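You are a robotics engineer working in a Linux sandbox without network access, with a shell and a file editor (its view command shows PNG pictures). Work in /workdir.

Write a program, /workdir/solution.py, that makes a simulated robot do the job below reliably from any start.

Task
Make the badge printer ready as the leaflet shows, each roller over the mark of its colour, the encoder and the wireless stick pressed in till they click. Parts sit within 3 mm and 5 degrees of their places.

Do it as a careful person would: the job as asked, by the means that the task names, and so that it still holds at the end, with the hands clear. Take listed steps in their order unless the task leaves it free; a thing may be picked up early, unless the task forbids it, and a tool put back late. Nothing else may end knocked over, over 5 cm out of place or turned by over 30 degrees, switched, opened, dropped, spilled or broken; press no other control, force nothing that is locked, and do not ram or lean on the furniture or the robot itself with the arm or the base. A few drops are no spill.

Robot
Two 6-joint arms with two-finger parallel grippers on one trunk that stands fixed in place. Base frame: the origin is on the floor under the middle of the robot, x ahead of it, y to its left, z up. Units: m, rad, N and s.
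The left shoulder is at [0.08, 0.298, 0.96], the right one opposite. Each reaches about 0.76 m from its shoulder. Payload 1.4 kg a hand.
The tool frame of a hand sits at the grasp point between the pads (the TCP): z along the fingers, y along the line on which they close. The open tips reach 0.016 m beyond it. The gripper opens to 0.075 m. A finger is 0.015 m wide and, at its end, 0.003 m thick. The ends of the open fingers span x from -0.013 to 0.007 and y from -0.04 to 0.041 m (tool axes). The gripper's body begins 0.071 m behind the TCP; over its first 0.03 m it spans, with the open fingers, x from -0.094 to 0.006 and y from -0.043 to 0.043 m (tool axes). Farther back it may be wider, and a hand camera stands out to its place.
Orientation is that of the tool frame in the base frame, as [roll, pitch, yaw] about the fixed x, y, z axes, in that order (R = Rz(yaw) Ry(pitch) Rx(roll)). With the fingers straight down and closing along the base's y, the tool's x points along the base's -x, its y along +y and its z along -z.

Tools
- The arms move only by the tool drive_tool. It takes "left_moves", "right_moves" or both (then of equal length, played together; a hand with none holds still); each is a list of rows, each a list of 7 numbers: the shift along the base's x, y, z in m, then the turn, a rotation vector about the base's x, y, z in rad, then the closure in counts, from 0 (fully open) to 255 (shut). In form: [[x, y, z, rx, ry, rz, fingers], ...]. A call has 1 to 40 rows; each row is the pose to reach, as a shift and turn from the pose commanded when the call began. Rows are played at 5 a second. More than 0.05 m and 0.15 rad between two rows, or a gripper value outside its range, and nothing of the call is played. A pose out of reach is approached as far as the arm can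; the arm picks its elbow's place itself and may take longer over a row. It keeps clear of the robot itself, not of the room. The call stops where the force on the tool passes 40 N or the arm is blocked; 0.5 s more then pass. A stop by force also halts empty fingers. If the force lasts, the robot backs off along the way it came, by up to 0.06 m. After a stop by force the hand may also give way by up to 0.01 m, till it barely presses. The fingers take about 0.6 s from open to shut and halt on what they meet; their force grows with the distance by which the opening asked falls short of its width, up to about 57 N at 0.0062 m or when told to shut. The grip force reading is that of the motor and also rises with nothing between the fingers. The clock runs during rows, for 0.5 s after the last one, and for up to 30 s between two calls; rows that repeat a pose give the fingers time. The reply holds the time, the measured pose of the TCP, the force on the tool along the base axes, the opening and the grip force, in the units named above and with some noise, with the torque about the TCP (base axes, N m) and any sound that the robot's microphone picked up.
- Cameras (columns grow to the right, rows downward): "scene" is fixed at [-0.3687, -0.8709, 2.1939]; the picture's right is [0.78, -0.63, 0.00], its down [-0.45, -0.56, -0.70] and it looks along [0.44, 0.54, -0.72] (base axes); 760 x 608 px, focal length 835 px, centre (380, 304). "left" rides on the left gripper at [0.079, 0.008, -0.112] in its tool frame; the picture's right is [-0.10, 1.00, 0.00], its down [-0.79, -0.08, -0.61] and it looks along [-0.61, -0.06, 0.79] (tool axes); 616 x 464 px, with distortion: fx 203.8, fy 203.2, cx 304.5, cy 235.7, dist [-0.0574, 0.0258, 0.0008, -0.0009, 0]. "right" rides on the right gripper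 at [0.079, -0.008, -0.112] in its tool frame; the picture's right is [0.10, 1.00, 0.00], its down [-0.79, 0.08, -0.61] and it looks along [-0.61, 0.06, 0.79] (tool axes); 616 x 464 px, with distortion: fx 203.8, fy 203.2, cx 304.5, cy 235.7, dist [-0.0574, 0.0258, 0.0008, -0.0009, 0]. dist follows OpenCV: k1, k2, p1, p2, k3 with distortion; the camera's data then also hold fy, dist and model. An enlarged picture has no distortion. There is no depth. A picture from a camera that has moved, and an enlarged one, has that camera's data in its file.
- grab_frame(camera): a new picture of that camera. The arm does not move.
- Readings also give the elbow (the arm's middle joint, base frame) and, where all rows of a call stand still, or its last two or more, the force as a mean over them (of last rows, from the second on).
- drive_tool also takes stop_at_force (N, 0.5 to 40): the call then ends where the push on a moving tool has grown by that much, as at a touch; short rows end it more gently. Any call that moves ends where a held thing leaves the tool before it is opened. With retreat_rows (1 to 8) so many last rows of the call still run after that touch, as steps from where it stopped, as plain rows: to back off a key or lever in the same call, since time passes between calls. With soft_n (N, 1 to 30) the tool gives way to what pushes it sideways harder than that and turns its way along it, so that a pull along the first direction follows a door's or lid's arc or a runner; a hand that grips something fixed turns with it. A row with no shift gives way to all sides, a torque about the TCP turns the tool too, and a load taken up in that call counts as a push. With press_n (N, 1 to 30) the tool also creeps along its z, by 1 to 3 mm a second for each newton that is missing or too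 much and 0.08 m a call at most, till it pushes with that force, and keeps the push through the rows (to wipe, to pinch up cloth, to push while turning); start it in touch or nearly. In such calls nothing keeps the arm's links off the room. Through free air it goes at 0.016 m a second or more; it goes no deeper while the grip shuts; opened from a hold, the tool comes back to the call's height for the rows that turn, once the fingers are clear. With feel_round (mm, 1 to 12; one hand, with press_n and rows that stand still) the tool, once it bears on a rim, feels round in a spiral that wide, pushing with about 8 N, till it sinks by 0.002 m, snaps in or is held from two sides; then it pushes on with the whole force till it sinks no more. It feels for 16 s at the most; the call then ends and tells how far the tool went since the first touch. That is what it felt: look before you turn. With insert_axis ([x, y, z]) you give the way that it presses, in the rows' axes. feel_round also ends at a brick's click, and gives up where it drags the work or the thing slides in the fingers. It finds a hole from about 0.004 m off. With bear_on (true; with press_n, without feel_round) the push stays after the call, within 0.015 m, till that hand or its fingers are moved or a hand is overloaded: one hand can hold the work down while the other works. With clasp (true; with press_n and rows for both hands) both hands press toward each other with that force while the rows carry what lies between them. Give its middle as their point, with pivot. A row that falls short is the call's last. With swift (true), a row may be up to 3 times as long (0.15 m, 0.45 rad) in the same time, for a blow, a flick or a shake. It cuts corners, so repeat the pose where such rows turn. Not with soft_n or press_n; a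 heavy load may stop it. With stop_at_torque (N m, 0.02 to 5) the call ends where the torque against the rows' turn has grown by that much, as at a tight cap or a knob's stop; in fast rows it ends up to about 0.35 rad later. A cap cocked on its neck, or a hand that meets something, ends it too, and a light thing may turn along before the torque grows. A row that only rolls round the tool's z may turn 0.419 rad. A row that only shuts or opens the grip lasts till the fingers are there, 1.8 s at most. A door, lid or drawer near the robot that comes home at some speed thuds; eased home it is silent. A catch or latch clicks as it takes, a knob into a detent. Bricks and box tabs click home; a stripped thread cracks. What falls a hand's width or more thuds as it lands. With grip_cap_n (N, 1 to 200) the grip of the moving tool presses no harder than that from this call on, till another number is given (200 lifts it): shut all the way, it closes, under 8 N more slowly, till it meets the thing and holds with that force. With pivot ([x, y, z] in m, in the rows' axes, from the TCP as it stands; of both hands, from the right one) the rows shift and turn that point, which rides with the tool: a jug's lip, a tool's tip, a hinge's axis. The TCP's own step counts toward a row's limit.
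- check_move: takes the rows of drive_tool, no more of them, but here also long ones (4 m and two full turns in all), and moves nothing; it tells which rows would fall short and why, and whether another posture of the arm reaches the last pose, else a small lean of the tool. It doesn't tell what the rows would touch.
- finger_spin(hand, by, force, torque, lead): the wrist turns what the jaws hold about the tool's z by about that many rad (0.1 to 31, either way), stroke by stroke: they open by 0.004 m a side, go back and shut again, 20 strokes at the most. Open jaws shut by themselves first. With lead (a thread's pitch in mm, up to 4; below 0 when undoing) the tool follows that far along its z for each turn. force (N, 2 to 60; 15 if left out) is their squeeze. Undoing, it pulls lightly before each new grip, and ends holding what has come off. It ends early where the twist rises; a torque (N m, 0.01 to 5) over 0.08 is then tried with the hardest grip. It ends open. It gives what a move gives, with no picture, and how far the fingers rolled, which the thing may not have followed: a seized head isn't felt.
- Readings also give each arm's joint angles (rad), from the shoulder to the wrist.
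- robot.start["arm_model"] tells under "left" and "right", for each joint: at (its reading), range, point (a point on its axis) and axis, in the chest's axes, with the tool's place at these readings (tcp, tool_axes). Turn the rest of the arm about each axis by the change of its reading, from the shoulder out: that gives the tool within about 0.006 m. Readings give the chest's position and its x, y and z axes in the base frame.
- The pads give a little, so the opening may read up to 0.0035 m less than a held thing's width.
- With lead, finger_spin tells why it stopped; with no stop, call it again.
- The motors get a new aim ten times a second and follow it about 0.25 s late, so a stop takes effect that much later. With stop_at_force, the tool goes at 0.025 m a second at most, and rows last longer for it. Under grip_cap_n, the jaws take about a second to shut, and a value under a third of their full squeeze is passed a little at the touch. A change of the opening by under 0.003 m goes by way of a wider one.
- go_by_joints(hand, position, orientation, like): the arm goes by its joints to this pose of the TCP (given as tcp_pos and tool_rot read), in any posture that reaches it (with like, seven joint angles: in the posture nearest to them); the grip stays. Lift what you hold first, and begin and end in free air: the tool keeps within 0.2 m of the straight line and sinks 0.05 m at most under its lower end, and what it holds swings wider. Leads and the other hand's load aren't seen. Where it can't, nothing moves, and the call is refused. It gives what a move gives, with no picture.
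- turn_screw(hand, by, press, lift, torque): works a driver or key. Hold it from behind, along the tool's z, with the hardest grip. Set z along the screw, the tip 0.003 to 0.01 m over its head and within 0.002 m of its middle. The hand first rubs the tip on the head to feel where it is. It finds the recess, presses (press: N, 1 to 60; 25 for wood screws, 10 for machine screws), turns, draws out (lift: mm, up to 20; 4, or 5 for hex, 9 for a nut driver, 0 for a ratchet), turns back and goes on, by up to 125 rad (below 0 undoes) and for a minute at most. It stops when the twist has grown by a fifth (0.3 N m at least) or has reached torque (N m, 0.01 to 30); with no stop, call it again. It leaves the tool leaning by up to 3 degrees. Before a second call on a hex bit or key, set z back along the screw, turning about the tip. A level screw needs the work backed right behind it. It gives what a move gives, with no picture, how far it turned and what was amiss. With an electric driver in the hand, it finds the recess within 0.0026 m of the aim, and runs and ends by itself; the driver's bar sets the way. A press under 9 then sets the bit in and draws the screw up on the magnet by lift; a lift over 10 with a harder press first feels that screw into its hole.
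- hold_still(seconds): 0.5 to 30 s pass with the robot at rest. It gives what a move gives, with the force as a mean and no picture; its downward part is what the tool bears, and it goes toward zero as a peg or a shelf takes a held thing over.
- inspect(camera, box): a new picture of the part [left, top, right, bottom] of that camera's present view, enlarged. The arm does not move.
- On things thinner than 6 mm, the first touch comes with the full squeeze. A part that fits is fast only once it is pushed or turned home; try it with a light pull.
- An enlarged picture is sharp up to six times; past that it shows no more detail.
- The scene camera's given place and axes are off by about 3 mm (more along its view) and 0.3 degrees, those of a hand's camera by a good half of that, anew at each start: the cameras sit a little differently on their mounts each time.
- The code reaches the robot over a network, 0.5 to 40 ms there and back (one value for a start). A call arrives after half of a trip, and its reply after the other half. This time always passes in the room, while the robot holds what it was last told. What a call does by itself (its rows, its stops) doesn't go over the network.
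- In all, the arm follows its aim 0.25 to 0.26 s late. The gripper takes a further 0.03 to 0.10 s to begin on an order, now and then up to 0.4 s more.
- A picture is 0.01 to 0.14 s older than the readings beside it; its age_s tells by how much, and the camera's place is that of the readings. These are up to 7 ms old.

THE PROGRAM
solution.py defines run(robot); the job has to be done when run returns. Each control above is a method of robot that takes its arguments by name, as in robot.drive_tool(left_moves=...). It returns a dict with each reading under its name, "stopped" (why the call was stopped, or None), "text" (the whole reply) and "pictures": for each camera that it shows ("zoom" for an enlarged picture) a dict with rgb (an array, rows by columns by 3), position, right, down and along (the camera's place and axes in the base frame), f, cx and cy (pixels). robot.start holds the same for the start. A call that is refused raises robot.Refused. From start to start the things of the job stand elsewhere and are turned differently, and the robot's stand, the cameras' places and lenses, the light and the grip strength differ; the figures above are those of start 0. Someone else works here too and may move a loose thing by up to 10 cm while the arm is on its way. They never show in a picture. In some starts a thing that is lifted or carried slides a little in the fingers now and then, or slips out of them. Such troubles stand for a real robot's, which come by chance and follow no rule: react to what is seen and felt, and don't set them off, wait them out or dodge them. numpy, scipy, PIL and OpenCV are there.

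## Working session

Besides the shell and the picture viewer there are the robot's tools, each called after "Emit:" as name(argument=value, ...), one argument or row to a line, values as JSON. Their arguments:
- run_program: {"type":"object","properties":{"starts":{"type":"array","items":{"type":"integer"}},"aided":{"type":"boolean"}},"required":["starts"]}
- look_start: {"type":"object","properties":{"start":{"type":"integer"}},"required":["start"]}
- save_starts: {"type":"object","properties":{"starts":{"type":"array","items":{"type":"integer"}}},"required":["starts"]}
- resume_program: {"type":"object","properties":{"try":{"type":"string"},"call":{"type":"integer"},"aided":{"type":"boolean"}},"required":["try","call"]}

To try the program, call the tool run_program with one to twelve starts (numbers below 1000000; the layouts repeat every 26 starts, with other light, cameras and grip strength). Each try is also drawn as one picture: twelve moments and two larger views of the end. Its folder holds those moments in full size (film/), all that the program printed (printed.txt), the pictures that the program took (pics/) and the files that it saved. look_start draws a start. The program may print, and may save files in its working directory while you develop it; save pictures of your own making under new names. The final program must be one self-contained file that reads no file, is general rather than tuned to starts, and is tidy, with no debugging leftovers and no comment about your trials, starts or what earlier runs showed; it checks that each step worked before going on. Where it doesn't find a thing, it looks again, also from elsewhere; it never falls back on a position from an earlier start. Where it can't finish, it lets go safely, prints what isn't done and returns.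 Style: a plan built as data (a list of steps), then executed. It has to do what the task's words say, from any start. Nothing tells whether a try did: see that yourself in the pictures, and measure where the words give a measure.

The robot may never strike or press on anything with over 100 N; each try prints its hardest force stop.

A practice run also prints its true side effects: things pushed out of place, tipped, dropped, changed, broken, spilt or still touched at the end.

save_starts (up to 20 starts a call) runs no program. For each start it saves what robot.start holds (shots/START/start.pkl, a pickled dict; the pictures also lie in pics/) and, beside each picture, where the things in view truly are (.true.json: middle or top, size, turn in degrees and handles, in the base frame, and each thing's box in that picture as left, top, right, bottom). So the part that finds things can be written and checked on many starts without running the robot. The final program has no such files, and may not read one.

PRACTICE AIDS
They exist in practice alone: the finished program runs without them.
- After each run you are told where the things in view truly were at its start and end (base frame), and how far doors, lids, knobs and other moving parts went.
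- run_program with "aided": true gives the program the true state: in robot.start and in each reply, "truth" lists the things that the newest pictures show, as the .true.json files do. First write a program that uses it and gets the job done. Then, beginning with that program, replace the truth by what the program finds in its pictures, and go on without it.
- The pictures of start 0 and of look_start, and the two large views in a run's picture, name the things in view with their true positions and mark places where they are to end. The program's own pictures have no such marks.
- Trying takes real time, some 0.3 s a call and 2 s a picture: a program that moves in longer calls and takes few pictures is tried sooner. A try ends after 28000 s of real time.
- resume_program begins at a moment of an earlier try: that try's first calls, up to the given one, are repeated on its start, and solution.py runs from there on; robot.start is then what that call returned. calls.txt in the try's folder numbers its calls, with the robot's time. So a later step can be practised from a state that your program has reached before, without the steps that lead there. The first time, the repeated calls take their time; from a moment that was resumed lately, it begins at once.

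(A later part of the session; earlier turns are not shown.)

```bash
cd /workdir/dev; cat src/e_motion.py
```

```text
# ---------------------------------------------------------------- what is known, and how well

JITTER = spread(0.15, 0.08)


class Belief:
    """The doubts about the arms' errors and about the things' poses, as one covariance."""

    def __init__(self):
        self.covariance, self.slots = np.zeros((0, 0)), {}

    def renew(self, member, covariance):
        """Gives a member a doubt of its own, unrelated to the others."""
        if member not in self.slots:
            size = len(self.covariance)
            self.slots[member] = np.arange(size, size + len(covariance))
            self.covariance = np.pad(self.covariance, (0, len(covariance)))
        self.fade(member, 0.0, covariance)

    def fade(self, member, keep, covariance):
        """Keeps a share of a member's last unknowns, and adds new doubt to them."""
        slots = self.slots[member][-len(covariance):]
        self.covariance[slots] *= np.reshape(keep, (-1, 1))
        self.covariance[:, slots] *= keep
        self.covariance[np.ix_(slots, slots)] += covariance

    def tie(self, thing, carrier):
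        """Adds to a thing's doubt that of the thing which carries it."""
        mixing = np.eye(len(self.covariance))
        mixing[np.ix_(self.slots[thing], self.slots[carrier])] = adjoint(inv(thing.pose) @ carrier.pose)
        self.covariance = mixing @ self.covariance @ mixing.T

    def effects(self, arm, pose, thing=None):
        """How the unknowns move a pose, or the thing at it, in its own axes, as an arm's camera sees it."""
        rows = np.zeros((6, len(self.covariance)))
        rows[:, self.slots[arm]] = -adjoint(inv(pose)) @ arm.effects()
        if thing:
            rows[:, self.slots[thing]] = np.eye(6)
        return rows

    def doubt(self, arm, pose, thing=None):
        rows = self.effects(arm, pose, thing)
        return rows @ self.covariance @ rows.T + JITTER

    def learn(self, arm, thing, fit):
        """Takes in a fit that began from the present pose and doubt of a thing."""
        doubt = self.doubt(arm, thing.pose, thing)
        gain = self.covariance @ self.effects(arm, thing.pose, thing).T @ inv(doubt)
        self.covariance -= gain @ (doubt - inv(inv(doubt) + fit.information)) @ gain.T
        self.covariance = (self.covariance + self.covariance.T) / 2
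        seen, noise = inv(arm.tool) @ fit.pose, JITTER @ inv(doubt) @ offset(thing.pose, fit.pose)
        for rest in (0, noise):
            step = gain @ (offset(thing.pose, arm.tool @ seen) - rest)
            for member, slots in self.slots.items():
                member.correct(step[slots])


# ---------------------------------------------------------------- moving an arm

# Each joint sticks until its aim leads by some angle, and its link has some play against its motor.
STICKING = np.array([0.48, 1.55, 0.95, 0.75, 0.85, 0.9]) * DEG
PLAY = np.array([0.13, 0.06, 0.06, 0.07, 0.12, 0.08]) * DEG
SCATTER = np.array([0.1, 0.2, 0.22, 0.16, 0.14, 0.16]) * DEG
LEAST_STEP = 0.1 * DEG
STIFFNESS = np.array([80.0, 80, 80, 11, 11, 11])
FOLDED = np.array([50, 0, 100, 68, 0, 0]) * DEG
LEAST_BEND, LEANS = 16 * DEG, np.arange(0, 30, 0.25) * DEG
LEFT_OVER = spread(0.9, 0.22)
GRIP_FORCE = 30
LIFT = 0.035


def directions(steps):
    """The way that each joint goes in each step; a run too short to be made counts as standing still."""
    runs = np.cumsum(np.diff(steps >= 0, axis=0, prepend=True), axis=0)
    totals = np.array([np.bincount(run, step)[run] for run, step in zip(runs.T, steps.T)]).T
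    return np.sign(totals) * (np.abs(totals) > LEAST_STEP)


class Trouble(Exception):
    """Something did not come off, but may be tried again."""


class Lost(Trouble):
    """A part is neither in the hand nor where it should be."""


class Stuck(Exception):
    """There is no way to go on."""


class Arm:
    """An arm with its camera. Joint angles are those of the links, short of their constant errors."""

    def __init__(self, robot, name, belief):
        self.robot, self.name, self.side, self.belief = robot, name, SIDES[name], belief
        self.shoulder = frame(SHOULDER * (1, self.side, 1))
        self.aim = self.reading(robot.start)
        self.motors = postures(self.side, self.aim)
        self.lens, self.grey = robot.start["pictures"][name], None
        self.mount = inv(self.aim) @ camera_pose(self.lens)
        self.sticking, self.sag = STICKING.copy(), np.zeros(6)
        self.gap = self.opening = self.grip = FULL_GAP
        self.held = self.hold = self.first_hold = self.hold_doubt = self.lack = None
        self.heard, self.angles, self.adrift = "", robot.start[name + "_joint angles"], False
        # Six errors each: the shoulder's pose, the joints' zeros, what is left at the tool, the links' play.
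        self.errors = np.zeros(24)
        belief.renew(self, np.diag(np.r_[np.diag(spread(4, 0.5)), np.full(6, 2 * DEG) ** 2, np.diag(LEFT_OVER), PLAY ** 2]))
        self.correct(0)

    def call(self, control, **arguments):
        try:
            return getattr(self.robot, control)(**arguments)
        except self.robot.Refused as refusal:
            raise Trouble(f"{control} was refused: {refusal}") from refusal

    def reading(self, reply):
        return frame(reply[self.name + "_tcp_pos"], from_angles(reply[self.name + "_tool_rot"]))

    def correct(self, step):
        self.errors += step
        self.root = self.shoulder @ nudge(self.errors[:6]) @ inv(self.shoulder)
        self.joints = self.motors + self.errors[18:]
        self.tool = self.frames(self.joints)[-1]
        if self.held:
            self.held.pose = self.tool @ self.hold

    def frames(self, joints):
        frames = [self.root @ pose for pose in links(self.side, joints + self.errors[6:12])]
        return frames[:6] + [frames[6] @ nudge(self.errors[12:18])]

    def joints_for(self, tools):
        return postures(self.side, inv(self.root) @ tools @ inv(nudge(self.errors[12:18]))) - self.errors[6:12]

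    def effects(self):
        frames = self.frames(self.joints)
        return np.c_[adjoint(self.shoulder), twists(frames), adjoint(frames[-1]), twists(frames)]

    def take_in(self, reply, brisk=False):
        """Follows the readings. The further the arm has gone, the less is known about its small errors."""
        motors = postures(self.side, self.reading(reply))
        keep = np.repeat([np.exp(-norm(motors - self.motors) / (60 * DEG)), 0.0 if brisk else 0.65], 6)
        self.errors[12:] *= keep
        self.belief.fade(self, keep, np.diag((1 - keep ** 2) * np.r_[np.diag(LEFT_OVER), PLAY ** 2]))
        self.motors, self.gap = motors, max(reply[self.name + "_finger_gap"], 0.0)
        self.heard, self.angles = self.heard + reply["text"], reply[self.name + "_joint angles"]
        self.correct(0)

    # -- seeing

    def body(self):
        return [(fingers(round(self.gap / MM)), self.tool), (HAND_BODY, self.tool)]

    def picture(self, box):
        picture = self.call("inspect", camera=self.name, box=[int(v) for v in box])["pictures"]["zoom"]
        return View(picture, self.tool @ self.mount, self.grey)

    def picture_of(self, points, margin=12):
        """An enlarged picture that holds some points."""
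        local = carry(inv(self.tool @ self.mount), points)
        slopes = local[:, :2] / np.maximum(local[:, 2:], 0.03)
        pixels = slopes * self.lens["f"] + (self.lens["cx"], self.lens["cy"])
        size = np.array(self.lens["rgb"].shape[1::-1])
        low, high = np.clip([pixels.min(0) - margin, pixels.max(0) + margin], 0.1 * size, 0.9 * size)
        half = max(np.max((high - low) / size), 0.18) * size / 2
        middle = np.clip((low + high) / 2, half, size - half)
        return self.picture([*(middle - half), *(middle + half)])

    def find_fingers(self):
        """Finds out how the camera sits on the hand."""
        shape = fingers(round(self.gap / MM))
        view = self.picture_of(carry(self.tool, shape.corners[shape.corners[:, 2] > -0.02]), 25)
        fit = align([view], shape, self.tool, 2 * spread(1.7, 0.05), [(HAND_BODY, self.tool)])
        if fit.quality > 0.25:
            self.mount = inv(fit.pose) @ self.tool @ self.mount

    # -- keeping clear

    def room(self, joints, gap, obstacles, load=None, least=0.0):
        """For some postures, the share of their wanted room that the hand, its load, the wrist and the forearm have."""
        frames, hand = self.frames(joints), hand_balls(round(gap / MM))
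        if load is not None:
            hand = np.r_[hand, np.c_[load, np.zeros((len(load), 2))]]
        pieces = {6: hand, 3: WRIST_BALLS, 2: FOREARM_BALLS}
        points = np.concatenate([carry_each(frames[link], balls[:, :3]) for link, balls in pieces.items()], -2)
        balls = np.concatenate(list(pieces.values()))
        return room(points, balls[:, 3], np.maximum(balls[:, 4], least), obstacles)

    def reach(self, tool):
        """The posture for a pose of the tool, which leans outward if that is needed to keep the elbow bent."""
        place, joints = tool[:3, 3], self.joints_for(tool)
        if joints[2] < LEAST_BEND:
            axis = unit(np.cross(self.shoulder[:3, 3] - place, tool[:3, :3] @ TOOL_OFFSET))
            leaning = self.joints_for(np.array([frame(place, turn(lean * axis) @ tool[:3, :3]) for lean in LEANS]))
            joints = leaning[np.argmax(np.minimum(leaning[:, 2], LEAST_BEND))]
        return np.clip(joints, JOINT_LOW + 2.5 * DEG, JOINT_HIGH - 2.5 * DEG)

    def line(self, start, end):
        """Postures along a straight line of the tool."""
        way = np.r_[end[:3, 3] - start[:3, 3], unturn(end[:3, :3] @ start[:3, :3].T)]
        shares = np.linspace(0, 1, int(norm(way[:3]) / 0.005) + 2)
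        return np.array([self.reach(frame(start[:3, 3] + s * way[:3], turn(s * way[3:]) @ start[:3, :3])) for s in shares])

    def travel(self, goal, obstacles):
        """Goes up, across and down to a pose of the tool, no higher than it takes to keep clear."""
        if self.adrift:
            self.find_aim()
        load = carry(self.hold, self.held.outline) if self.held else None
        gap = max(self.gap, self.opening)
        points = np.r_[hand_balls(round(gap / MM))[:, :3], np.zeros((0, 3)) if load is None else load]
        routes = []
        for level, fold in [(z, 0) for z in np.arange(0.77, 0.94, 0.02)] + [(z, f) for z in (0.86, 0.92, 1.0) for f in (0, 0.3, 0.6, 1)]:
            up, down = (self.line(pose, shifted(pose, UP * max(level - carry(pose, points)[:, 2].min(), 0)))
                        for pose in (self.tool, goal))
            stops = np.array([up[-1], up[-1], down[-1], down[-1]])
            stops[1:3, 1:5] += fold * (FOLDED[1:5] - stops[1:3, 1:5])
            across = np.concatenate([np.linspace(a, b, int(norm(b - a) / 0.04) + 2) for a, b in zip(stops, stops[1:])])
            routes.append((self.room(across, gap, obstacles, load, 0.025).min(), np.r_[up, across, down[::-1]]))
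            if routes[-1][0] >= 1:
                break
        share, route = max(routes, key=lambda option: option[0])
        if share < 0.1:
            raise Trouble("there is no free way")
        self.follow(route, 0.028)
        self.adapt()

    def fold(self, obstacles):
        folded = FOLDED * (self.side, 1, 1, 1, 1, 1)
        if norm(self.joints - folded) > 0.1:
            self.travel(self.frames(folded)[-1], obstacles)

    # -- driving

    def go_to(self, pose):
        """Goes through free air to a pose as the readings give it."""
        self.call("go_by_joints", hand=self.name, position=pose[:3, 3].tolist(), orientation=to_angles(pose),
                  like=list(self.angles))
        self.aim, self.adrift = pose, False
        self.take_in(self.call("hold_still", seconds=0.8), brisk=True)

    def find_aim(self):
        """A stop leaves the motors' aim unknown; this sets it anew, a little higher up."""
        self.follow(self.line(self.tool, shifted(self.tool, UP * LIFT)), 0.008)
        with suppress(Trouble):
            self.go_to(self.aim)

    def drive(self, aims, brisk=False, **options):
        """Plays aims for the motors, in as many rows and calls as that takes."""
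        poses = [self.aim]
        for pose in links(self.side, np.array(aims))[-1]:
            start, way = poses[-1], offset(poses[-1], pose)
            count = int(max(norm(way[:3]) / 0.045, norm(way[3:]) / 0.12)) + 1
            poses += [start @ nudge(way * k / count) for k in range(1, count)] + [pose]
        closure = int(round(255 * (1 - self.opening / FULL_GAP)))
        poses = poses[1:]
        while poses:
            rows = np.array([[*(pose[:3, 3] - self.aim[:3, 3]), *unturn(pose[:3, :3] @ self.aim[:3, :3].T)] for pose in poses[:40]])
            rows = rows[np.maximum.accumulate(norm(rows[:, 3:], axis=1)) < 2.0]
            reply = self.call("drive_tool", **{self.name + "_moves": [row + [closure] for row in rows.tolist()]}, **options)
            self.aim, poses = poses[len(rows) - 1], poses[len(rows):]
            if reply["stopped"]:
                self.aim, self.adrift, poses, brisk = self.reading(reply), True, [], True
            self.take_in(reply, brisk)
        if self.held and (self.gap < 0.5 * self.grip or "left the tool" in reply["text"]):
            raise Lost("it slipped out of the fingers")
        if reply["stopped"]:
            raise Trouble(reply["stopped"])

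    def bearing(self, joints, force):
        """The lead of the aim with which the hand's load, or else its pads, can push with some force."""
        frames = self.frames(joints)
        point = carry(frames[-1] @ self.hold, self.held.shape.middle) if self.held else carry(frames[-1], PAD)
        return twists(frames).T @ np.r_[force, np.cross(point, force)] / STIFFNESS

    def follow(self, route, pace, push=None, urge=0.0):
        """Goes along postures at some metres a row, leading each joint by its friction, and relaxes there.

        It may push with some force at the end. Tells by how much each joint fell short."""
        places = links(self.side, route)[-1][:, :3, 3]
        lengths = np.maximum(norm(np.diff(places, axis=0), axis=1), 0.25 * norm(np.diff(route, axis=0), axis=1))
        marks = np.r_[0, np.cumsum(lengths + 1e-9)]
        count = int(marks[-1] / pace + 2 + 2 * (marks[-1] > 2 * pace))
        speeds = np.minimum(np.minimum(np.arange(1, count + 1) / 2, np.arange(count, 0, -1) ** 1.5 / 6), 1)
        path = np.array([np.interp(np.cumsum(speeds) / speeds.sum() * marks[-1], marks, joint) for joint in route.T]).T
        ways = directions(np.diff(path, axis=0, prepend=[self.joints]))
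        motors, aims = self.motors, []
        for joints, way in zip(path, ways):
            motors = np.where(way, joints - self.errors[18:], motors)
            reach = norm((links(self.side, joints)[-1] - self.shoulder)[:2, 3])
            rest = motors + self.sag - (0, 0.6 * DEG * reach, 0, 0, 0, 0)
            if self.held:
                rest = rest + self.bearing(joints, UP * self.held.weight)
            aims.append(rest + way * (self.sticking * (1, 0.3 + 1.72 * reach, 1, 1, 1, 1) + urge))
        aims += aims[-1:] * 2
        if push is not None:
            aims += [aims[-1] + share * self.bearing(path[-1], push) for share in (0.3, 0.6, 0.85, 1, 1, 1, 0.5)]
        self.drive(aims + [rest], pace > 0.015)
        short = np.clip((motors - self.motors) * ways[-1], -0.6 * DEG, 0.6 * DEG)
        self.lack = (short + urge * np.abs(ways[-1]), ways[-1], pace < 0.015)
        return short

    def adapt(self):
        """Learns friction and sag from the last move, which met nothing."""
        needed, way, slow = self.lack
        self.sag = np.clip(self.sag + 0.2 * needed * way, -0.6 * DEG, 0.6 * DEG)
        self.sticking = np.clip(self.sticking + 0.15 * needed * slow, 0.6 * STICKING, 1.6 * STICKING)

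    def glide(self, goal):
        self.follow(self.line(self.tool, goal), 0.008)
        self.adapt()

    def drag(self, goal, force):
        """Glides to a pose while the fingertips push with some force."""
        sag, self.sag = self.sag, self.sag + self.bearing(self.joints, force)
        try:
            self.follow(self.line(self.tool, goal), 0.004)
        finally:
            self.sag = sag

    def motions(self, focus):
        """How each joint moves a frame on the tool, in that frame's axes."""
        return adjoint(inv(self.tool @ focus)) @ twists(self.frames(self.joints))

    def settle(self, goal, focus, measure, tries=4):
        """Brings a frame on the tool near a pose, by some measure of the miss, moving as few joints as will do."""
        urge = np.zeros(6)
        for _ in range(tries):
            miss, effects = measure @ offset(self.tool @ focus, goal), measure @ self.motions(focus)
            options = []
            for chosen in product((0, 1), repeat=6):
                used = effects * chosen
                step = np.linalg.solve(used.T @ used + np.eye(6) / (4 * DEG) ** 2, used.T @ miss)
                if np.all(np.abs(step[np.flatnonzero(chosen)]) > LEAST_STEP):
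                    options.append((np.sum((miss - used @ step) ** 2) + np.sum((used * SCATTER) ** 2), step))
            step = min(options, key=lambda option: option[0])[1]
            if norm(miss) < 1 or not step.any():
                break
            urge += 0.35 * self.follow(np.array([self.joints, self.joints + step]), 0.005, urge=urge)
            self.adapt()

    def set_fingers(self, opening):
        self.opening = opening
        self.drive([postures(self.side, self.aim)] * (3 if opening else 7), grip_cap_n=GRIP_FORCE)
```

```bash
cd /workdir/dev; cat src/f_plan.py src/d_things.py
```

```text
# ---------------------------------------------------------------- choosing grasps

HALF_TURN = spin(2, np.pi)
DETOUR, AWKWARD, HANDY = 2.5, 4.0, 0.38
PICK_SPARES, PLACE_SPARES = (0.018, 0.012, 0.008), (0.009, 0.005, 0.003)
HAND_CORNERS = np.array([(-96, 43, -62), (-96, -43, -62), (100, 20, -112), (100, -20, -112), (0, 0, 16)]) * MM


def awkwardness(arm, tools, lift):
    """The cost of the arm's postures at some poses of the tool, and of lifting it from there."""
    steep, camera_low = -tools[..., 2, 2], -tools[..., 2, 0]
    fair = (steep > -0.1) & (np.min(tools[..., 2, :3] @ HAND_CORNERS.T, -1) + tools[..., 2, 3] > TABLE)
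    cost = np.where(fair, 1.5 * (1 - steep) + np.clip(camera_low - 0.5, 0, None), np.inf)
    cost[fair] += np.maximum(*(strain(arm.joints_for(frame(UP * height) @ tools[fair])) for height in (0, lift)))
    return cost


def jaws(tools, skin):
    """Where the fingers of some tools would meet the skin of a part, along their y."""
    local = carry_each(inv(tools).astype(np.float32), skin) / MM
    x, y, z = np.moveaxis(local, -1, 0)
    between = (z < FINGER[-1, 0] - 1) & (x < FINGER[-1, 2]) & (x > np.interp(z, FINGER[:, 0], FINGER[:, 1])) & (np.abs(y) < 38)
    return np.array([np.where(between, side * y, -99).max(1) for side in (1, -1)]) * MM


class Grasps:
    """Ways to grip a part, and their costs. Of each there is the tool's pose in the part's axes and the width
    between the pads, first as they meet it and then once it has turned flat against them."""

    def __init__(self, rows):
        self.met, self.met_widths, self.held, self.held_widths, self.costs = (np.array(column) for column in zip(*rows))

    @classmethod
    def of(cls, part, arms=()):
        """The grasps that meet a part's faces squarely, and slewed or banked ones that suit some arms where it is.

        Those cost more that are like a hold with which the part did not go in."""
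        tilts = spin(1, np.arange(-90, 91, 5) * DEG) @ np.diag([-1.0, 1, -1, 1]) @ frame(-PAD)
        rows = []
        for point, axis, width, cost, skews in part.holds:
            towards = spin(1, (axis == 2) * np.sign(point[0]) * np.pi / 2)
            squares = frame(point) @ towards @ spin(2, np.array([0, np.pi]) + (axis != 1) * np.pi / 2)[:, None]
            held = (squares @ tilts).reshape(-1, 4, 4)
            rows += [(tool, width, tool, width, cost) for tool in held]
            if arms and skews:
                slews, banks = np.transpose(skews)[..., None, None]
                met = (squares @ spin(2, slews * DEG) @ spin(0, banks * DEG) @ tilts).reshape(-1, 4, 4)
                costs = np.repeat(cost + 0.8 + np.abs(slews) / 20 + np.abs(banks) / 8, len(held))
                totals = costs + np.min([awkwardness(arm, part.pose @ met, LIFT) for arm in arms], 0)
                chosen = np.argsort(totals)[:min(np.isfinite(totals).sum(), 600)]
                rows += [(met[k] @ frame((0, (a - b) / 2, 0)), max(round(a + b, 3), width) + 0.001, held[k % len(held)], width, costs[k])
                         for k, a, b in zip(chosen, *jaws(met[chosen], part.shape.skin(point, 0.05)))
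                         if 0.8 * width < a + b < FULL_GAP - 0.007]
        grasps = cls(rows)
        for bad in part.bad_holds:
            grasps.costs += DETOUR * np.exp(-norm(np.abs(grasps.held[:, :3, 2]) - np.abs(bad[2, :3]), axis=1) / 0.5)
        return grasps


class Station:
    """A pose at which an arm takes or leaves a part, and what each grasp costs there; at a seat, how far the part falls."""

    def __init__(self, arm, part, grasps, pose, obstacles, taking, cost=0.0, drop=None):
        self.arm, self.part, self.grasps, self.pose, self.obstacles, self.drop = arm, part, grasps, pose, obstacles, drop
        if taking:
            self.tools, self.widths, self.spares, self.own = pose @ grasps.met, grasps.met_widths, PICK_SPARES, [(part.shape, pose)]
        else:
            self.tools, self.widths, self.spares, self.own = pose @ grasps.held, grasps.held_widths, PLACE_SPARES, []
        self.costs = cost + awkwardness(arm, self.tools, LIFT if drop is None else part.guide + 0.012 - drop)
        self.gaps, self.under = np.zeros(len(self.costs)), np.zeros(len(self.costs), bool)

    def roofed(self, chosen, gap):
        """Whether the part lies over a fingertip in some grasps, so that the hand cannot come and go from above."""
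        eye = self.pose[:3, 3] + 3 * UP
        rays = carry_each(self.tools[chosen], PAD + np.outer((0.5, -0.5), (0, gap, 0))).reshape(-1, 3) - eye
        return np.any((cast([(self.part.shape, self.pose)], eye, unit(rays))[0] < norm(rays, axis=1)).reshape(-1, 2), 1)

    def examine(self, chosen):
        """Adds the cost of crowding to some grasps, and settles how wide their fingers open."""
        chosen = chosen[(self.gaps[chosen] == 0) & np.isfinite(self.costs[chosen])]
        for width in set(self.widths[chosen]):
            some = chosen[self.widths[chosen] == width]
            gaps, joints = np.minimum(width + np.array(self.spares), FULL_GAP), self.arm.joints_for(self.tools[some])
            shares = np.minimum([self.arm.room(joints, gap, self.obstacles + self.own) for gap in gaps],
                                self.arm.room(joints, width, self.obstacles))
            tried = np.where(shares > 0.25, 4 * (1 - shares) ** 2, np.inf) + 0.15 * np.arange(len(gaps))[:, None]
            self.under[some] = self.roofed(some, gaps[0] + 0.003)
            self.costs[some] += tried.min(0) + np.where(self.under[some], 1.0 if self.drop else np.inf, 0)
            self.gaps[some] = gaps[tried.argmin(0)]


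class Move:
    """One carrying of a part between two stations, with the grasp that suits both best."""

    def __init__(self, source, target, bound=np.inf):
        self.source, self.target, self.arm, grasps = source, target, source.arm, source.grasps
        while True:
            costs = grasps.costs + source.costs + target.costs
            order = np.argsort(costs)[:20]
            best, self.cost = order[0], costs[order[0]]
            if self.cost >= bound:
                self.cost = np.inf
                break
            if source.gaps[best] and target.gaps[best]:
                break
            order = order[costs[order] < bound]
            source.examine(order)
            target.examine(order[np.isfinite(source.costs[order])])
        self.met, self.held, self.gap = grasps.met[best], grasps.held[best], source.gaps[best]
        self.met_width, self.held_width = grasps.met_widths[best], grasps.held_widths[best]


def best_move(sources, targets, bound=np.inf):
    best = None
    for source in sources:
        for target in targets:
            if target.arm is source.arm:
                move = Move(source, target, bound)
                if move.cost < bound:
                    best, bound = move, move.cost
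    return best


def move_to(sources, spot, bound=np.inf):
    return best_move(sources, [Station(s.arm, s.part, s.grasps, spot, s.obstacles, False) for s in sources], bound)


def seat_stations(arms, part, grasps, obstacles):
    """The part at its seat, either way round, or a little above to be let fall into it."""
    return [Station(arm, part, grasps, shifted(part.seat() @ lean @ flip, UP * drop), obstacles, False, 0.3 * rank + leaning, drop)
            for rank, drop in enumerate(part.drops) for leaning, lean in enumerate(part.leans)
            for arm in arms for flip in (np.eye(4), HALF_TURN)]


def freedom(part, poses, things, ground, caution=1.0):
    """For poses on the table, all in one stance, the share of its wanted room that a part has; none far from the other things."""
    low, high = part.shape.low, part.shape.high
    outline = np.array(list(product(*(np.linspace(a, b, int((b - a) / 0.02) + 2) for a, b in zip(low, high)))))
    heights = carry(poses[0], outline)[:, 2]
    outlines = carry_each(poses, outline[heights < heights.min() + MM]) + UP * 1.002
    blocks = [(thing.block, shifted(thing.pose, UP)) for thing in things if thing is not part]
    edge = cv2.convexHull(ground.astype(np.float32))[:, 0]
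    inward = unit((np.roll(edge, -1, 0) - edge) @ [[0, 1], [-1, 0]])
    among = np.all(outlines.mean(1)[:, :2] @ inward.T - np.sum(edge * inward, 1) > 0.6 * caution * norm(high[:2]), 1)
    return np.where(among, room(outlines, 0.0, 0.018 * caution, blocks), -np.inf)


def free_spots(part, things, ground):
    """Poses among some points known to be on the table where a part can be set down."""
    places = list(product(*(np.arange(low, high, 0.025) for low, high in zip(ground.min(0), ground.max(0)))))
    found = []
    for stance in part.stances:
        height = TABLE - carry(stance, part.shape.corners)[:, 2].min()
        poses = np.array([frame((x, y, height)) for x, y in places])[:, None] @ spin(2, np.arange(16) * np.pi / 8) @ stance
        poses = poses.reshape(-1, 4, 4)
        found.append(poses[freedom(part, poses, things, ground) >= 1])
    return np.concatenate(found)


def plan_move(part, arms, things, ground, far_ahead=True):
    """The best move toward the seat: straight there, or to a spot on the table for a new grasp."""
    others = [thing for thing in things if thing is not part]
    obstacles = [(thing.shape, thing.pose) for thing in others]
    best, bound = None, np.inf
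    square, spots = Grasps.of(part), free_spots(part, others, ground)
    for askew in (False, True):
        grasps = Grasps.of(part, arms) if askew else square
        sources = [Station(arm, part, grasps, part.pose, obstacles, True) for arm in arms]
        best = best_move(sources, seat_stations(arms, part, grasps, obstacles), bound) or best
        bound = best.cost if best else np.inf
        if bound > DETOUR + 0.5:
            seats = seat_stations(arms, part, square, obstacles)
            best = detour(part, sources, seats, obstacles, spots, bound) or best
        bound = best.cost if best else np.inf
        if bound < AWKWARD:
            break
    if best is None and far_ahead:
        moved = copy(part)
        for moved.pose in handy_spots(part, sources, spots):
            move = move_to(sources, moved.pose)
            if move and plan_move(moved, arms, others, ground, False):
                return move
    return best


def handy_spots(part, sources, spots):
    """A few spots within easy reach to which a part may be taken, in each of its stances by turns."""
    distances = np.array([norm(spots[:, :2, 3] - source.arm.shoulder[:2, 3], axis=1) for source in sources])
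    costs = hope(sources, spots) + 10 * np.abs(distances - HANDY).min(0)
    spots = spots[np.argsort(costs)[:np.isfinite(costs).sum()]]
    kinds = [spots[spots[:, 2, :3] @ stance[2, :3] > 0.9][::25] for stance in part.stances]
    return [kind[k] for k in range(12) for kind in kinds if k < len(kind)][:12]


def hope(stations, spots):
    """For each of some spots, the least cost that a move between it and one of the stations may have."""
    least, grasps = np.full(len(spots), np.inf), stations[0].grasps
    for arm in dict.fromkeys(station.arm for station in stations):
        own = [station for station in stations if station.arm is arm]
        for station in own:
            station.examine(np.argsort(grasps.costs + station.costs)[:1500])
        costs = grasps.costs + np.min([np.where(station.gaps, station.costs, np.inf) for station in own], 0)
        order = np.argsort(costs)[:np.isfinite(costs).sum()]
        firsts = np.unique(np.round(grasps.held[order, :3, :3], 2) + 0.0, axis=0, return_index=True)[1]
        for k in order[np.sort(firsts)[:70]]:
            least = np.minimum(least, costs[k] + awkwardness(arm, spots @ grasps.held[k], LIFT))
    return least


def detour(part, sources, seats, obstacles, spots, bound):
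    """The best move to one of some spots from which the part can go on to its seat; its cost is that of both."""
    extra = DETOUR + 0.5 * norm(spots[:, :3, 3] - part.pose[:3, 3], axis=1)
    hopes, best = extra + hope(seats, spots), None
    spots, extra, hopes = (column[hopes < bound] for column in (spots, extra, hopes))
    hopes += hope(sources, spots)
    for count, n in enumerate(np.argsort(hopes)[:400]):
        if hopes[n] >= bound - count / 200:
            break
        onward = best_move([Station(source.arm, part, seats[0].grasps, spots[n], obstacles, True)
                            for source in sources], seats, bound - extra[n])
        there = onward and move_to(sources, spots[n], bound - extra[n] - onward.cost)
        if there:
            best = there
            best.cost = bound = extra[n] + there.cost + onward.cost
    return best


def plan_release(arm, things, ground, wanted, to_seat):
    """Where an arm can best leave a part as it holds it: at the seat if asked to, or else on the table near a pose.

    A part that has swung in the fingers may be set down on its edge, with the hand as it was when it took it."""
    part = arm.held
    present, first = (Grasps([(inv(hold), arm.gap) * 2 + (0.0,)]) for hold in (arm.hold, arm.first_hold))
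    obstacles = [(thing.shape, thing.pose) for thing in things if thing is not part]

    def best(stations):
        for station in stations:
            station.examine(np.zeros(1, int))
        return min((station for station in stations if np.isfinite(station.costs[0])), key=lambda s: s.costs[0], default=None)

    def on_table(grasps):
        spots = free_spots(part, things, ground)
        costs = 10 * norm(spots[:, :2, 3] - wanted[:2, 3], axis=1) + 3 * norm(spots[:, :3, :3] - wanted[:3, :3], axis=(1, 2))
        order = np.argsort(costs + awkwardness(arm, spots @ grasps.held[0], LIFT))[:200]
        return best([Station(arm, part, grasps, spots[n], obstacles, False, costs[n]) for n in order])

    return to_seat and best(seat_stations([arm], part, present, obstacles)) or on_table(present) or on_table(first)


# ---------------------------------------------------------------- the things of the job
# All measures in mm. The printer's x points away from its front, its y to the catcher's end.
# A part has the printer's axes when it is in place; its origin is the middle of its bottom.

DECK = 62
HOPPER_Y, CATCHER_Y, ROLLER_Y, SOCKET_X = -131, 130, 26, -48
LEVEL, (ON_END, ON_SIDE) = np.eye(4), ([spin(axis, angle) for angle in (np.pi / 2, -np.pi / 2)] for axis in (0, 1))


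def tray(half_x, half_y, height, wall, floor, paint):
    return ([box(half_x, half_y, (0, floor), paint)]
            + [box(x, half_y, (0, height), paint) for x in both((half_x - wall, half_x))]
            + [box(half_x, y, (0, height), paint) for y in both((half_y - wall, half_y))])


def bearings(half_y, notch_y, foot, floor, top, paint):
    """Two walls, each with two bevelled notches for the rollers' axles."""
    a, b, bevel = notch_y - 3.5, notch_y + 3.5, top - 4.1
    middle = [(-a, foot), (a, foot), (a, bevel), (a - 2.9, top), (2.9 - a, top), (-a, bevel)]
    end = np.array([(b, foot), (half_y, foot), (half_y, top), (b + 2.9, top), (b, bevel)])
    return [solid for x in both((30.5, 37.1)) for solid in
            [Solid(outline, 0, x, paint) for outline in (middle, end, end * (-1, 1))]
            + [box(x, y, (foot, floor), paint) for y in both((a, b))]]


def printer_solids():
    solids = [box(66, 188, (5.6, 56.7), "beige", fillet=6), box(62, 184, (56.7, DECK), "deck", fillet=1.5)]
    solids += [box(26, y, (DECK, DECK + 0.2), paint) for y, paint in zip(both((20, 32)), ("red", "blue"))]
    solids += rim(0, 0, 43.7, 73.6, 2.7, (DECK, DECK + 6.1), (1.5, 3), "black")
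    solids += rim(0, 0, 15.3, 9.3, 2.1, (DECK, DECK + 7), (1.2, 2), "grey")
    solids += rim(0, HOPPER_Y, 30.5, 47, 3.2, (DECK, DECK + 9), (2, 4), "grey")
    solids += rim(0, CATCHER_Y, 30.5, 48.5, 3.1, (DECK, DECK + 7), (2, 4), "teal")
    solids += rim(SOCKET_X, CATCHER_Y, 2.6, 6.4, 3, (DECK, DECK + 9), (1, 1), "steel")
    solids += bearings(46, ROLLER_Y, DECK, DECK + 10, DECK + 23, "grey")
    lips = (DECK, DECK + 38)
    for side, y in zip((1, -1), both((56, 68.7))):
        solids += [box(29.4, y, (DECK, DECK + 27), "grey"), Solid(lip(65.4, 3.3, lips, (2.2, 5), side), 0, span(32.7), "grey")]
        solids += [Solid(lip(29.4, 3.3, lips, (2.2, 5), s), 1, y, "grey") for s in (1, -1)]
    solids += [box((-66.2, -66), (-60, 140), (16.8, 46.3), "black"), box((-66.35, -66), (-24, 29), (22.5, 41), "olive")]
    return solids + [box((-66.2, -66), (-93.9 - 9 * k, -90.1 - 9 * k), (19.7, 43.7), "black") for k in range(8)]


def roller_solids(radius, paint):
    return [rod(0, (0, 0), radius, 28, paint), rod(0, (0, 0), 3, 38, "steel", 8)]


def cassette_solids():
    ribbon = [((-9.5, 9.5), "cyan")] + [(y, "yellow") for y in both((9.5, 28.5))] + [(y, "pink") for y in both((28.5, 36))]
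    return (tray(29, 65, 28, 2.5, 1.5, "black") + [box(25.2, y, (1.5, 2), paint) for y, paint in ribbon]
            + [rod(0, (y, 15), 12, 26.5, "purple") for y in (48, -48)])


def hopper_solids():
    return ([box(30, 46.4, (0, 3), "slate")] + [box(30, y, (0, 52), "slate") for y in both((44.4, 46.4))]
            + [box(x, y, (0, 52), "slate") for x in both((28, 30)) for y in both((15.3, 46.4))])


def holds(axis, width, xs, ys, zs, cost=0.0, slews=(), banks=()):
    """Places where the pads may meet a part, closing along one of its axes; the first cost least.

    At need the pads may be off its faces by some degrees, about the upright (slew) or the level (bank)."""
    skews = list(product(*([0] + [side * angle for angle in angles for side in (1, -1)] for angles in (slews, banks))))[1:]
    return [(np.array([x, y, z]) * MM, axis, width * MM, cost + 0.15 * ((xs.index(x) + 1) // 2 + (ys.index(y) + 1) // 2 + zs.index(z)), skews)
            for x in xs for y in ys for z in zs]


def face(half_x, half_y, z, *paints, y=0):
    """A level rectangle by which a thing can be spotted, and the thing's stance."""
    return np.array([0, y, z]) * MM, np.array([half_x, half_y]) * MM, paints, np.eye(4)


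def flank(shape, paints, stance):
    """The face that the pieces of some paints turn upward in some stance."""
    corners = carry(stance, np.concatenate([s.corners for s in shape.solids if PAINT_NAMES[s.paint] in paints]))
    low, high = corners.min(0), corners.max(0)
    return np.r_[(low + high)[:2] / 2, high[2]], (high - low)[:2] / 2, paints, stance


class Thing:
    """Something in the room, the parts that it holds and, once it has been seen, its pose and that sighting's merit."""

    def __init__(self, name, solids, faces, load=(), bulk=None):
        self.name, self.shape, self.faces = name, Shape(solids), faces
        self.block = Shape([box(*zip(self.shape.low / MM, self.shape.high / MM), "table")])
        self.outline, self.bulk = self.block.edges[:, :3], bulk or self.block
        about = self.bulk.edges[:, :3] - self.bulk.middle
        self.core = self.bulk.middle + np.r_[about * (1, 1, 0.4), about * 0.4]
        self.load = {part: frame(np.array(place) * MM) for part, place in load}
        self.pose, self.merit, self.fell_at = None, 0.0, None

    def loaded(self):
        """The shape and the faces of the thing together with what it holds."""
        places = {part: place if part.pose is None else inv(self.pose) @ part.pose for part, place in self.load.items()}
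        solids = [solid.moved(place) for part, place in places.items() for solid in part.shape.solids]
        faces = [(carry(place, centre), *rest) for part, place in places.items() for centre, *rest in part.faces]
        return Shape(self.shape.solids + solids) if solids else self.shape, self.faces + faces

    def correct(self, step):
        if self.pose is not None:
            self.pose = self.pose @ nudge(step)


class Part(Thing):
    """A thing to be fitted to another, and its weight (N).

    It meets its guides at some height over its seat, which catch it from some distance,
    it may be let go at some heights and leaning outward by some degrees, it may take some force to click,
    and it may be stood on end or tumble."""

    def __init__(self, name, solids, top, weight, base, place, guide, catch, grips,
                 drops=(0, 3), leans=(0,), click=0, stances=(LEVEL,), tumbles=False):
        super().__init__(name, solids, [top])
        self.weight, self.base, self.place = weight, base, frame(np.array(place) * MM)
        self.guide, self.catch, self.drops = guide * MM, catch * MM, np.array(drops) * MM
        self.leans, self.stances = spin(1, -np.radians(leans)), list(stances)
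        self.holds, self.click, self.tumbles = grips, click, tumbles
        self.handled, self.misses, self.shoves, self.skids, self.bad_holds = False, 0, 0, 0, []

    def seat(self):
        return self.base.pose @ self.place

    def fall(self):
        """From now on the part may lie on other things or, unless it is flat or round, on its side."""
        if self.fell_at is None and self.tumbles:
            sides = [ON_END[0], ON_SIDE[0]]
            self.faces = self.faces + [flank(self.shape, self.faces[0][2], stance) for stance in sides]
            self.stances += [side for side in sides if not any(side is stance for stance in self.stances)]
        self.fell_at = self.pose[:3, 3]


def make_parts(printer):
    knob, wall = dict(slews=(10, 20, 30, 40), banks=(10,)), dict(cost=0.5, slews=(10, 20, 30), banks=(10, 20, 30))
    hopper = Part("hopper", hopper_solids(), face(30, 46.4, 52, "slate"), 0.8, printer, (0, HOPPER_Y, DECK), 9, 2.2,
                  holds(0, 60, (0,), (31, -31), (38,), cost=0.3)
                  + holds(1, 2, (0, 15, -15), (45.4, -45.4), (40,), cost=0.5)
                  + holds(1, 31.1, (27, -27), (30.85, -30.85), (40,), cost=1.5, slews=(10, 20)), tumbles=True)
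    return [
        Part("feed roller", roller_solids(11, "red"), face(28, 11, 0, "red"),
             0.3, printer, (0, ROLLER_Y, DECK + 13), 13, 2.4,
             holds(1, 22, (0, 8, -8), (0,), (2, 3.5)) + holds(0, 56, (0,), (0, 4, -4), (10, 11.5), cost=1.5)),
        Part("cleaning roller", roller_solids(8, "blue"), face(28, 8, 0, "blue"),
             0.2, printer, (0, -ROLLER_Y, DECK + 13), 13, 2.4,
             holds(1, 16, (0, 8, -8), (0,), (1.5, 3)) + holds(0, 56, (0,), (0, 4, -4), (9.5, 11), cost=1.5)),
        Part("encoder", [box(15, 9, (0, 20), "yellow")], face(15, 9, 20, "yellow"), 0.1, printer, (0, 0, DECK), 7, 1.3,
             holds(1, 18, (0,), (0,), (17, 19), **knob) + holds(0, 30, (0,), (0,), (17, 19), **knob),
             click=10, tumbles=True),
        Part("ribbon cassette", cassette_solids(), face(29, 65, 28, "purple", "yellow", "cyan"),
             0.8, printer, (0, 0, DECK + 27), 11, 2.2,
             holds(0, 58, (0,), (0, 20, -20, 38, -38), (17,))
             + holds(1, 29, (0, 12, -12), (50.5, -50.5), (17,), cost=1.0)),
        Part("hood", [box(43, 73, (0, 62), "teal"), box(7, 28, (59, 80), "black", fillet=3)], face(43, 73, 62, "teal"),
             1.6, printer, (0, 0, DECK), 38, 2.2,
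             holds(1, 56, (0,), (0,), (72,)) + holds(0, 14, (0,), (0, 12, -12, 20, -20), (72,), **knob)),
        hopper,
        Part("card stack", [box(27, 43, (0, 20), "white")], face(27, 43, 20, "white"), 1.2, hopper, (0, 0, 3), 49, 1.1,
             holds(0, 54, (0,), (0, 8, -8, 18, -18, 30, -30), (15.5, 18), slews=(9, 18), banks=(10,))
             + holds(2, 20, (12, -12), (0, 20, -20), (10,), cost=1.0) + holds(2, 20, (20, -20), (0, 5, -5), (10,), cost=1.0),
             drops=(24, 30, 36, 42), leans=(0, 5), stances=[LEVEL, *ON_END, *ON_SIDE], tumbles=True),
        Part("card weight", [box(26, 41, (0, 8), "gold"), box(5, 14, (6, 20), "gold", fillet=1.5)], face(26, 41, 8, "gold"),
             2.9, hopper, (0, 0, 23), 29, 1.8,
             holds(1, 28, (0,), (0,), (17.5,), **knob) + holds(0, 10, (0,), (0,), (17.5,), **knob), drops=(0, 6, 12)),
        Part("hopper lid", [box(27.5, 43.9, (0, 6), "teal"), box(30, 46.4, (6, 8.5), "teal"),
                            box(5, 18, (6.5, 23), "black", fillet=2)], face(30, 46.4, 8.5, "teal"),
             0.5, hopper, (0, 0, 46), 6, 1.1, holds(1, 36, (0,), (0,), (18,), **knob) + holds(0, 10, (0,), (0,), (18,), **knob)),
        Part("catcher", tray(30, 48, 28, 2.6, 2.5, "beige"), face(30, 48, 28, "beige"),
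             0.4, printer, (0, CATCHER_Y, DECK), 7, 2.2,
             holds(0, 60, (0,), (0, 18, -18, 34, -34), (19,))
             + holds(1, 2.6, (0, 15, -15), (46.7, -46.7), (19, 25), **wall)
             + holds(0, 2.6, (28.7, -28.7), (0, 18, -18, 32, -32), (19, 25), **wall)),
        Part("wireless stick", [box(4.5, 9, (9, 38), "orange", fillet=1), box(2.25, 6, (0, 9), "steel")],
             face(4.5, 9, 38, "orange"), 0.1, printer, (SOCKET_X, CATCHER_Y, DECK), 9, 1.3,
             holds(1, 18, (0,), (0,), (28, 33)) + holds(0, 9, (0,), (0,), (28, 33))
             + holds(1, 18, (5, -5), (0,), (28, 33), cost=1.5) + holds(2, 38, (2, -2), (0,), (19,), cost=2.0),
             click=17, stances=ON_END, tumbles=True),
    ]


def make_holders(parts):
    return [
        Thing("roller rest", [box(42, 46, (0, 4), "wood")] + bearings(44, 24, 4, 14, 24, "wood"), [face(42, 46, 4, "wood")],
              [(parts["feed roller"], (0, -24, 17)), (parts["cleaning roller"], (0, 24, 17))]),
        Thing("stick stand", [box(16.5, 14.3, (0, 10), "wood")] + rim(0, 0, 2.6, 6.4, 5.1, (10, 18.5), (2, 2), "wood"),
              [face(16.5, 14.3, 10, "wood")], [(parts["wireless stick"], (0, 0, 10))]),
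    ]


def make_printer():
    return Thing("printer", printer_solids(), [face(26, 6, DECK, "red", y=ROLLER_Y), face(26, 6, DECK, "blue", y=-ROLLER_Y)],
                 bulk=Shape([box(66, 188, (0, DECK), "beige")]))


def make_leaflet():
    return Thing("leaflet", [Solid([(-96, 0), (-92, 0), (60, 263), (56, 265)], 1, span(210), "white")], [])
```

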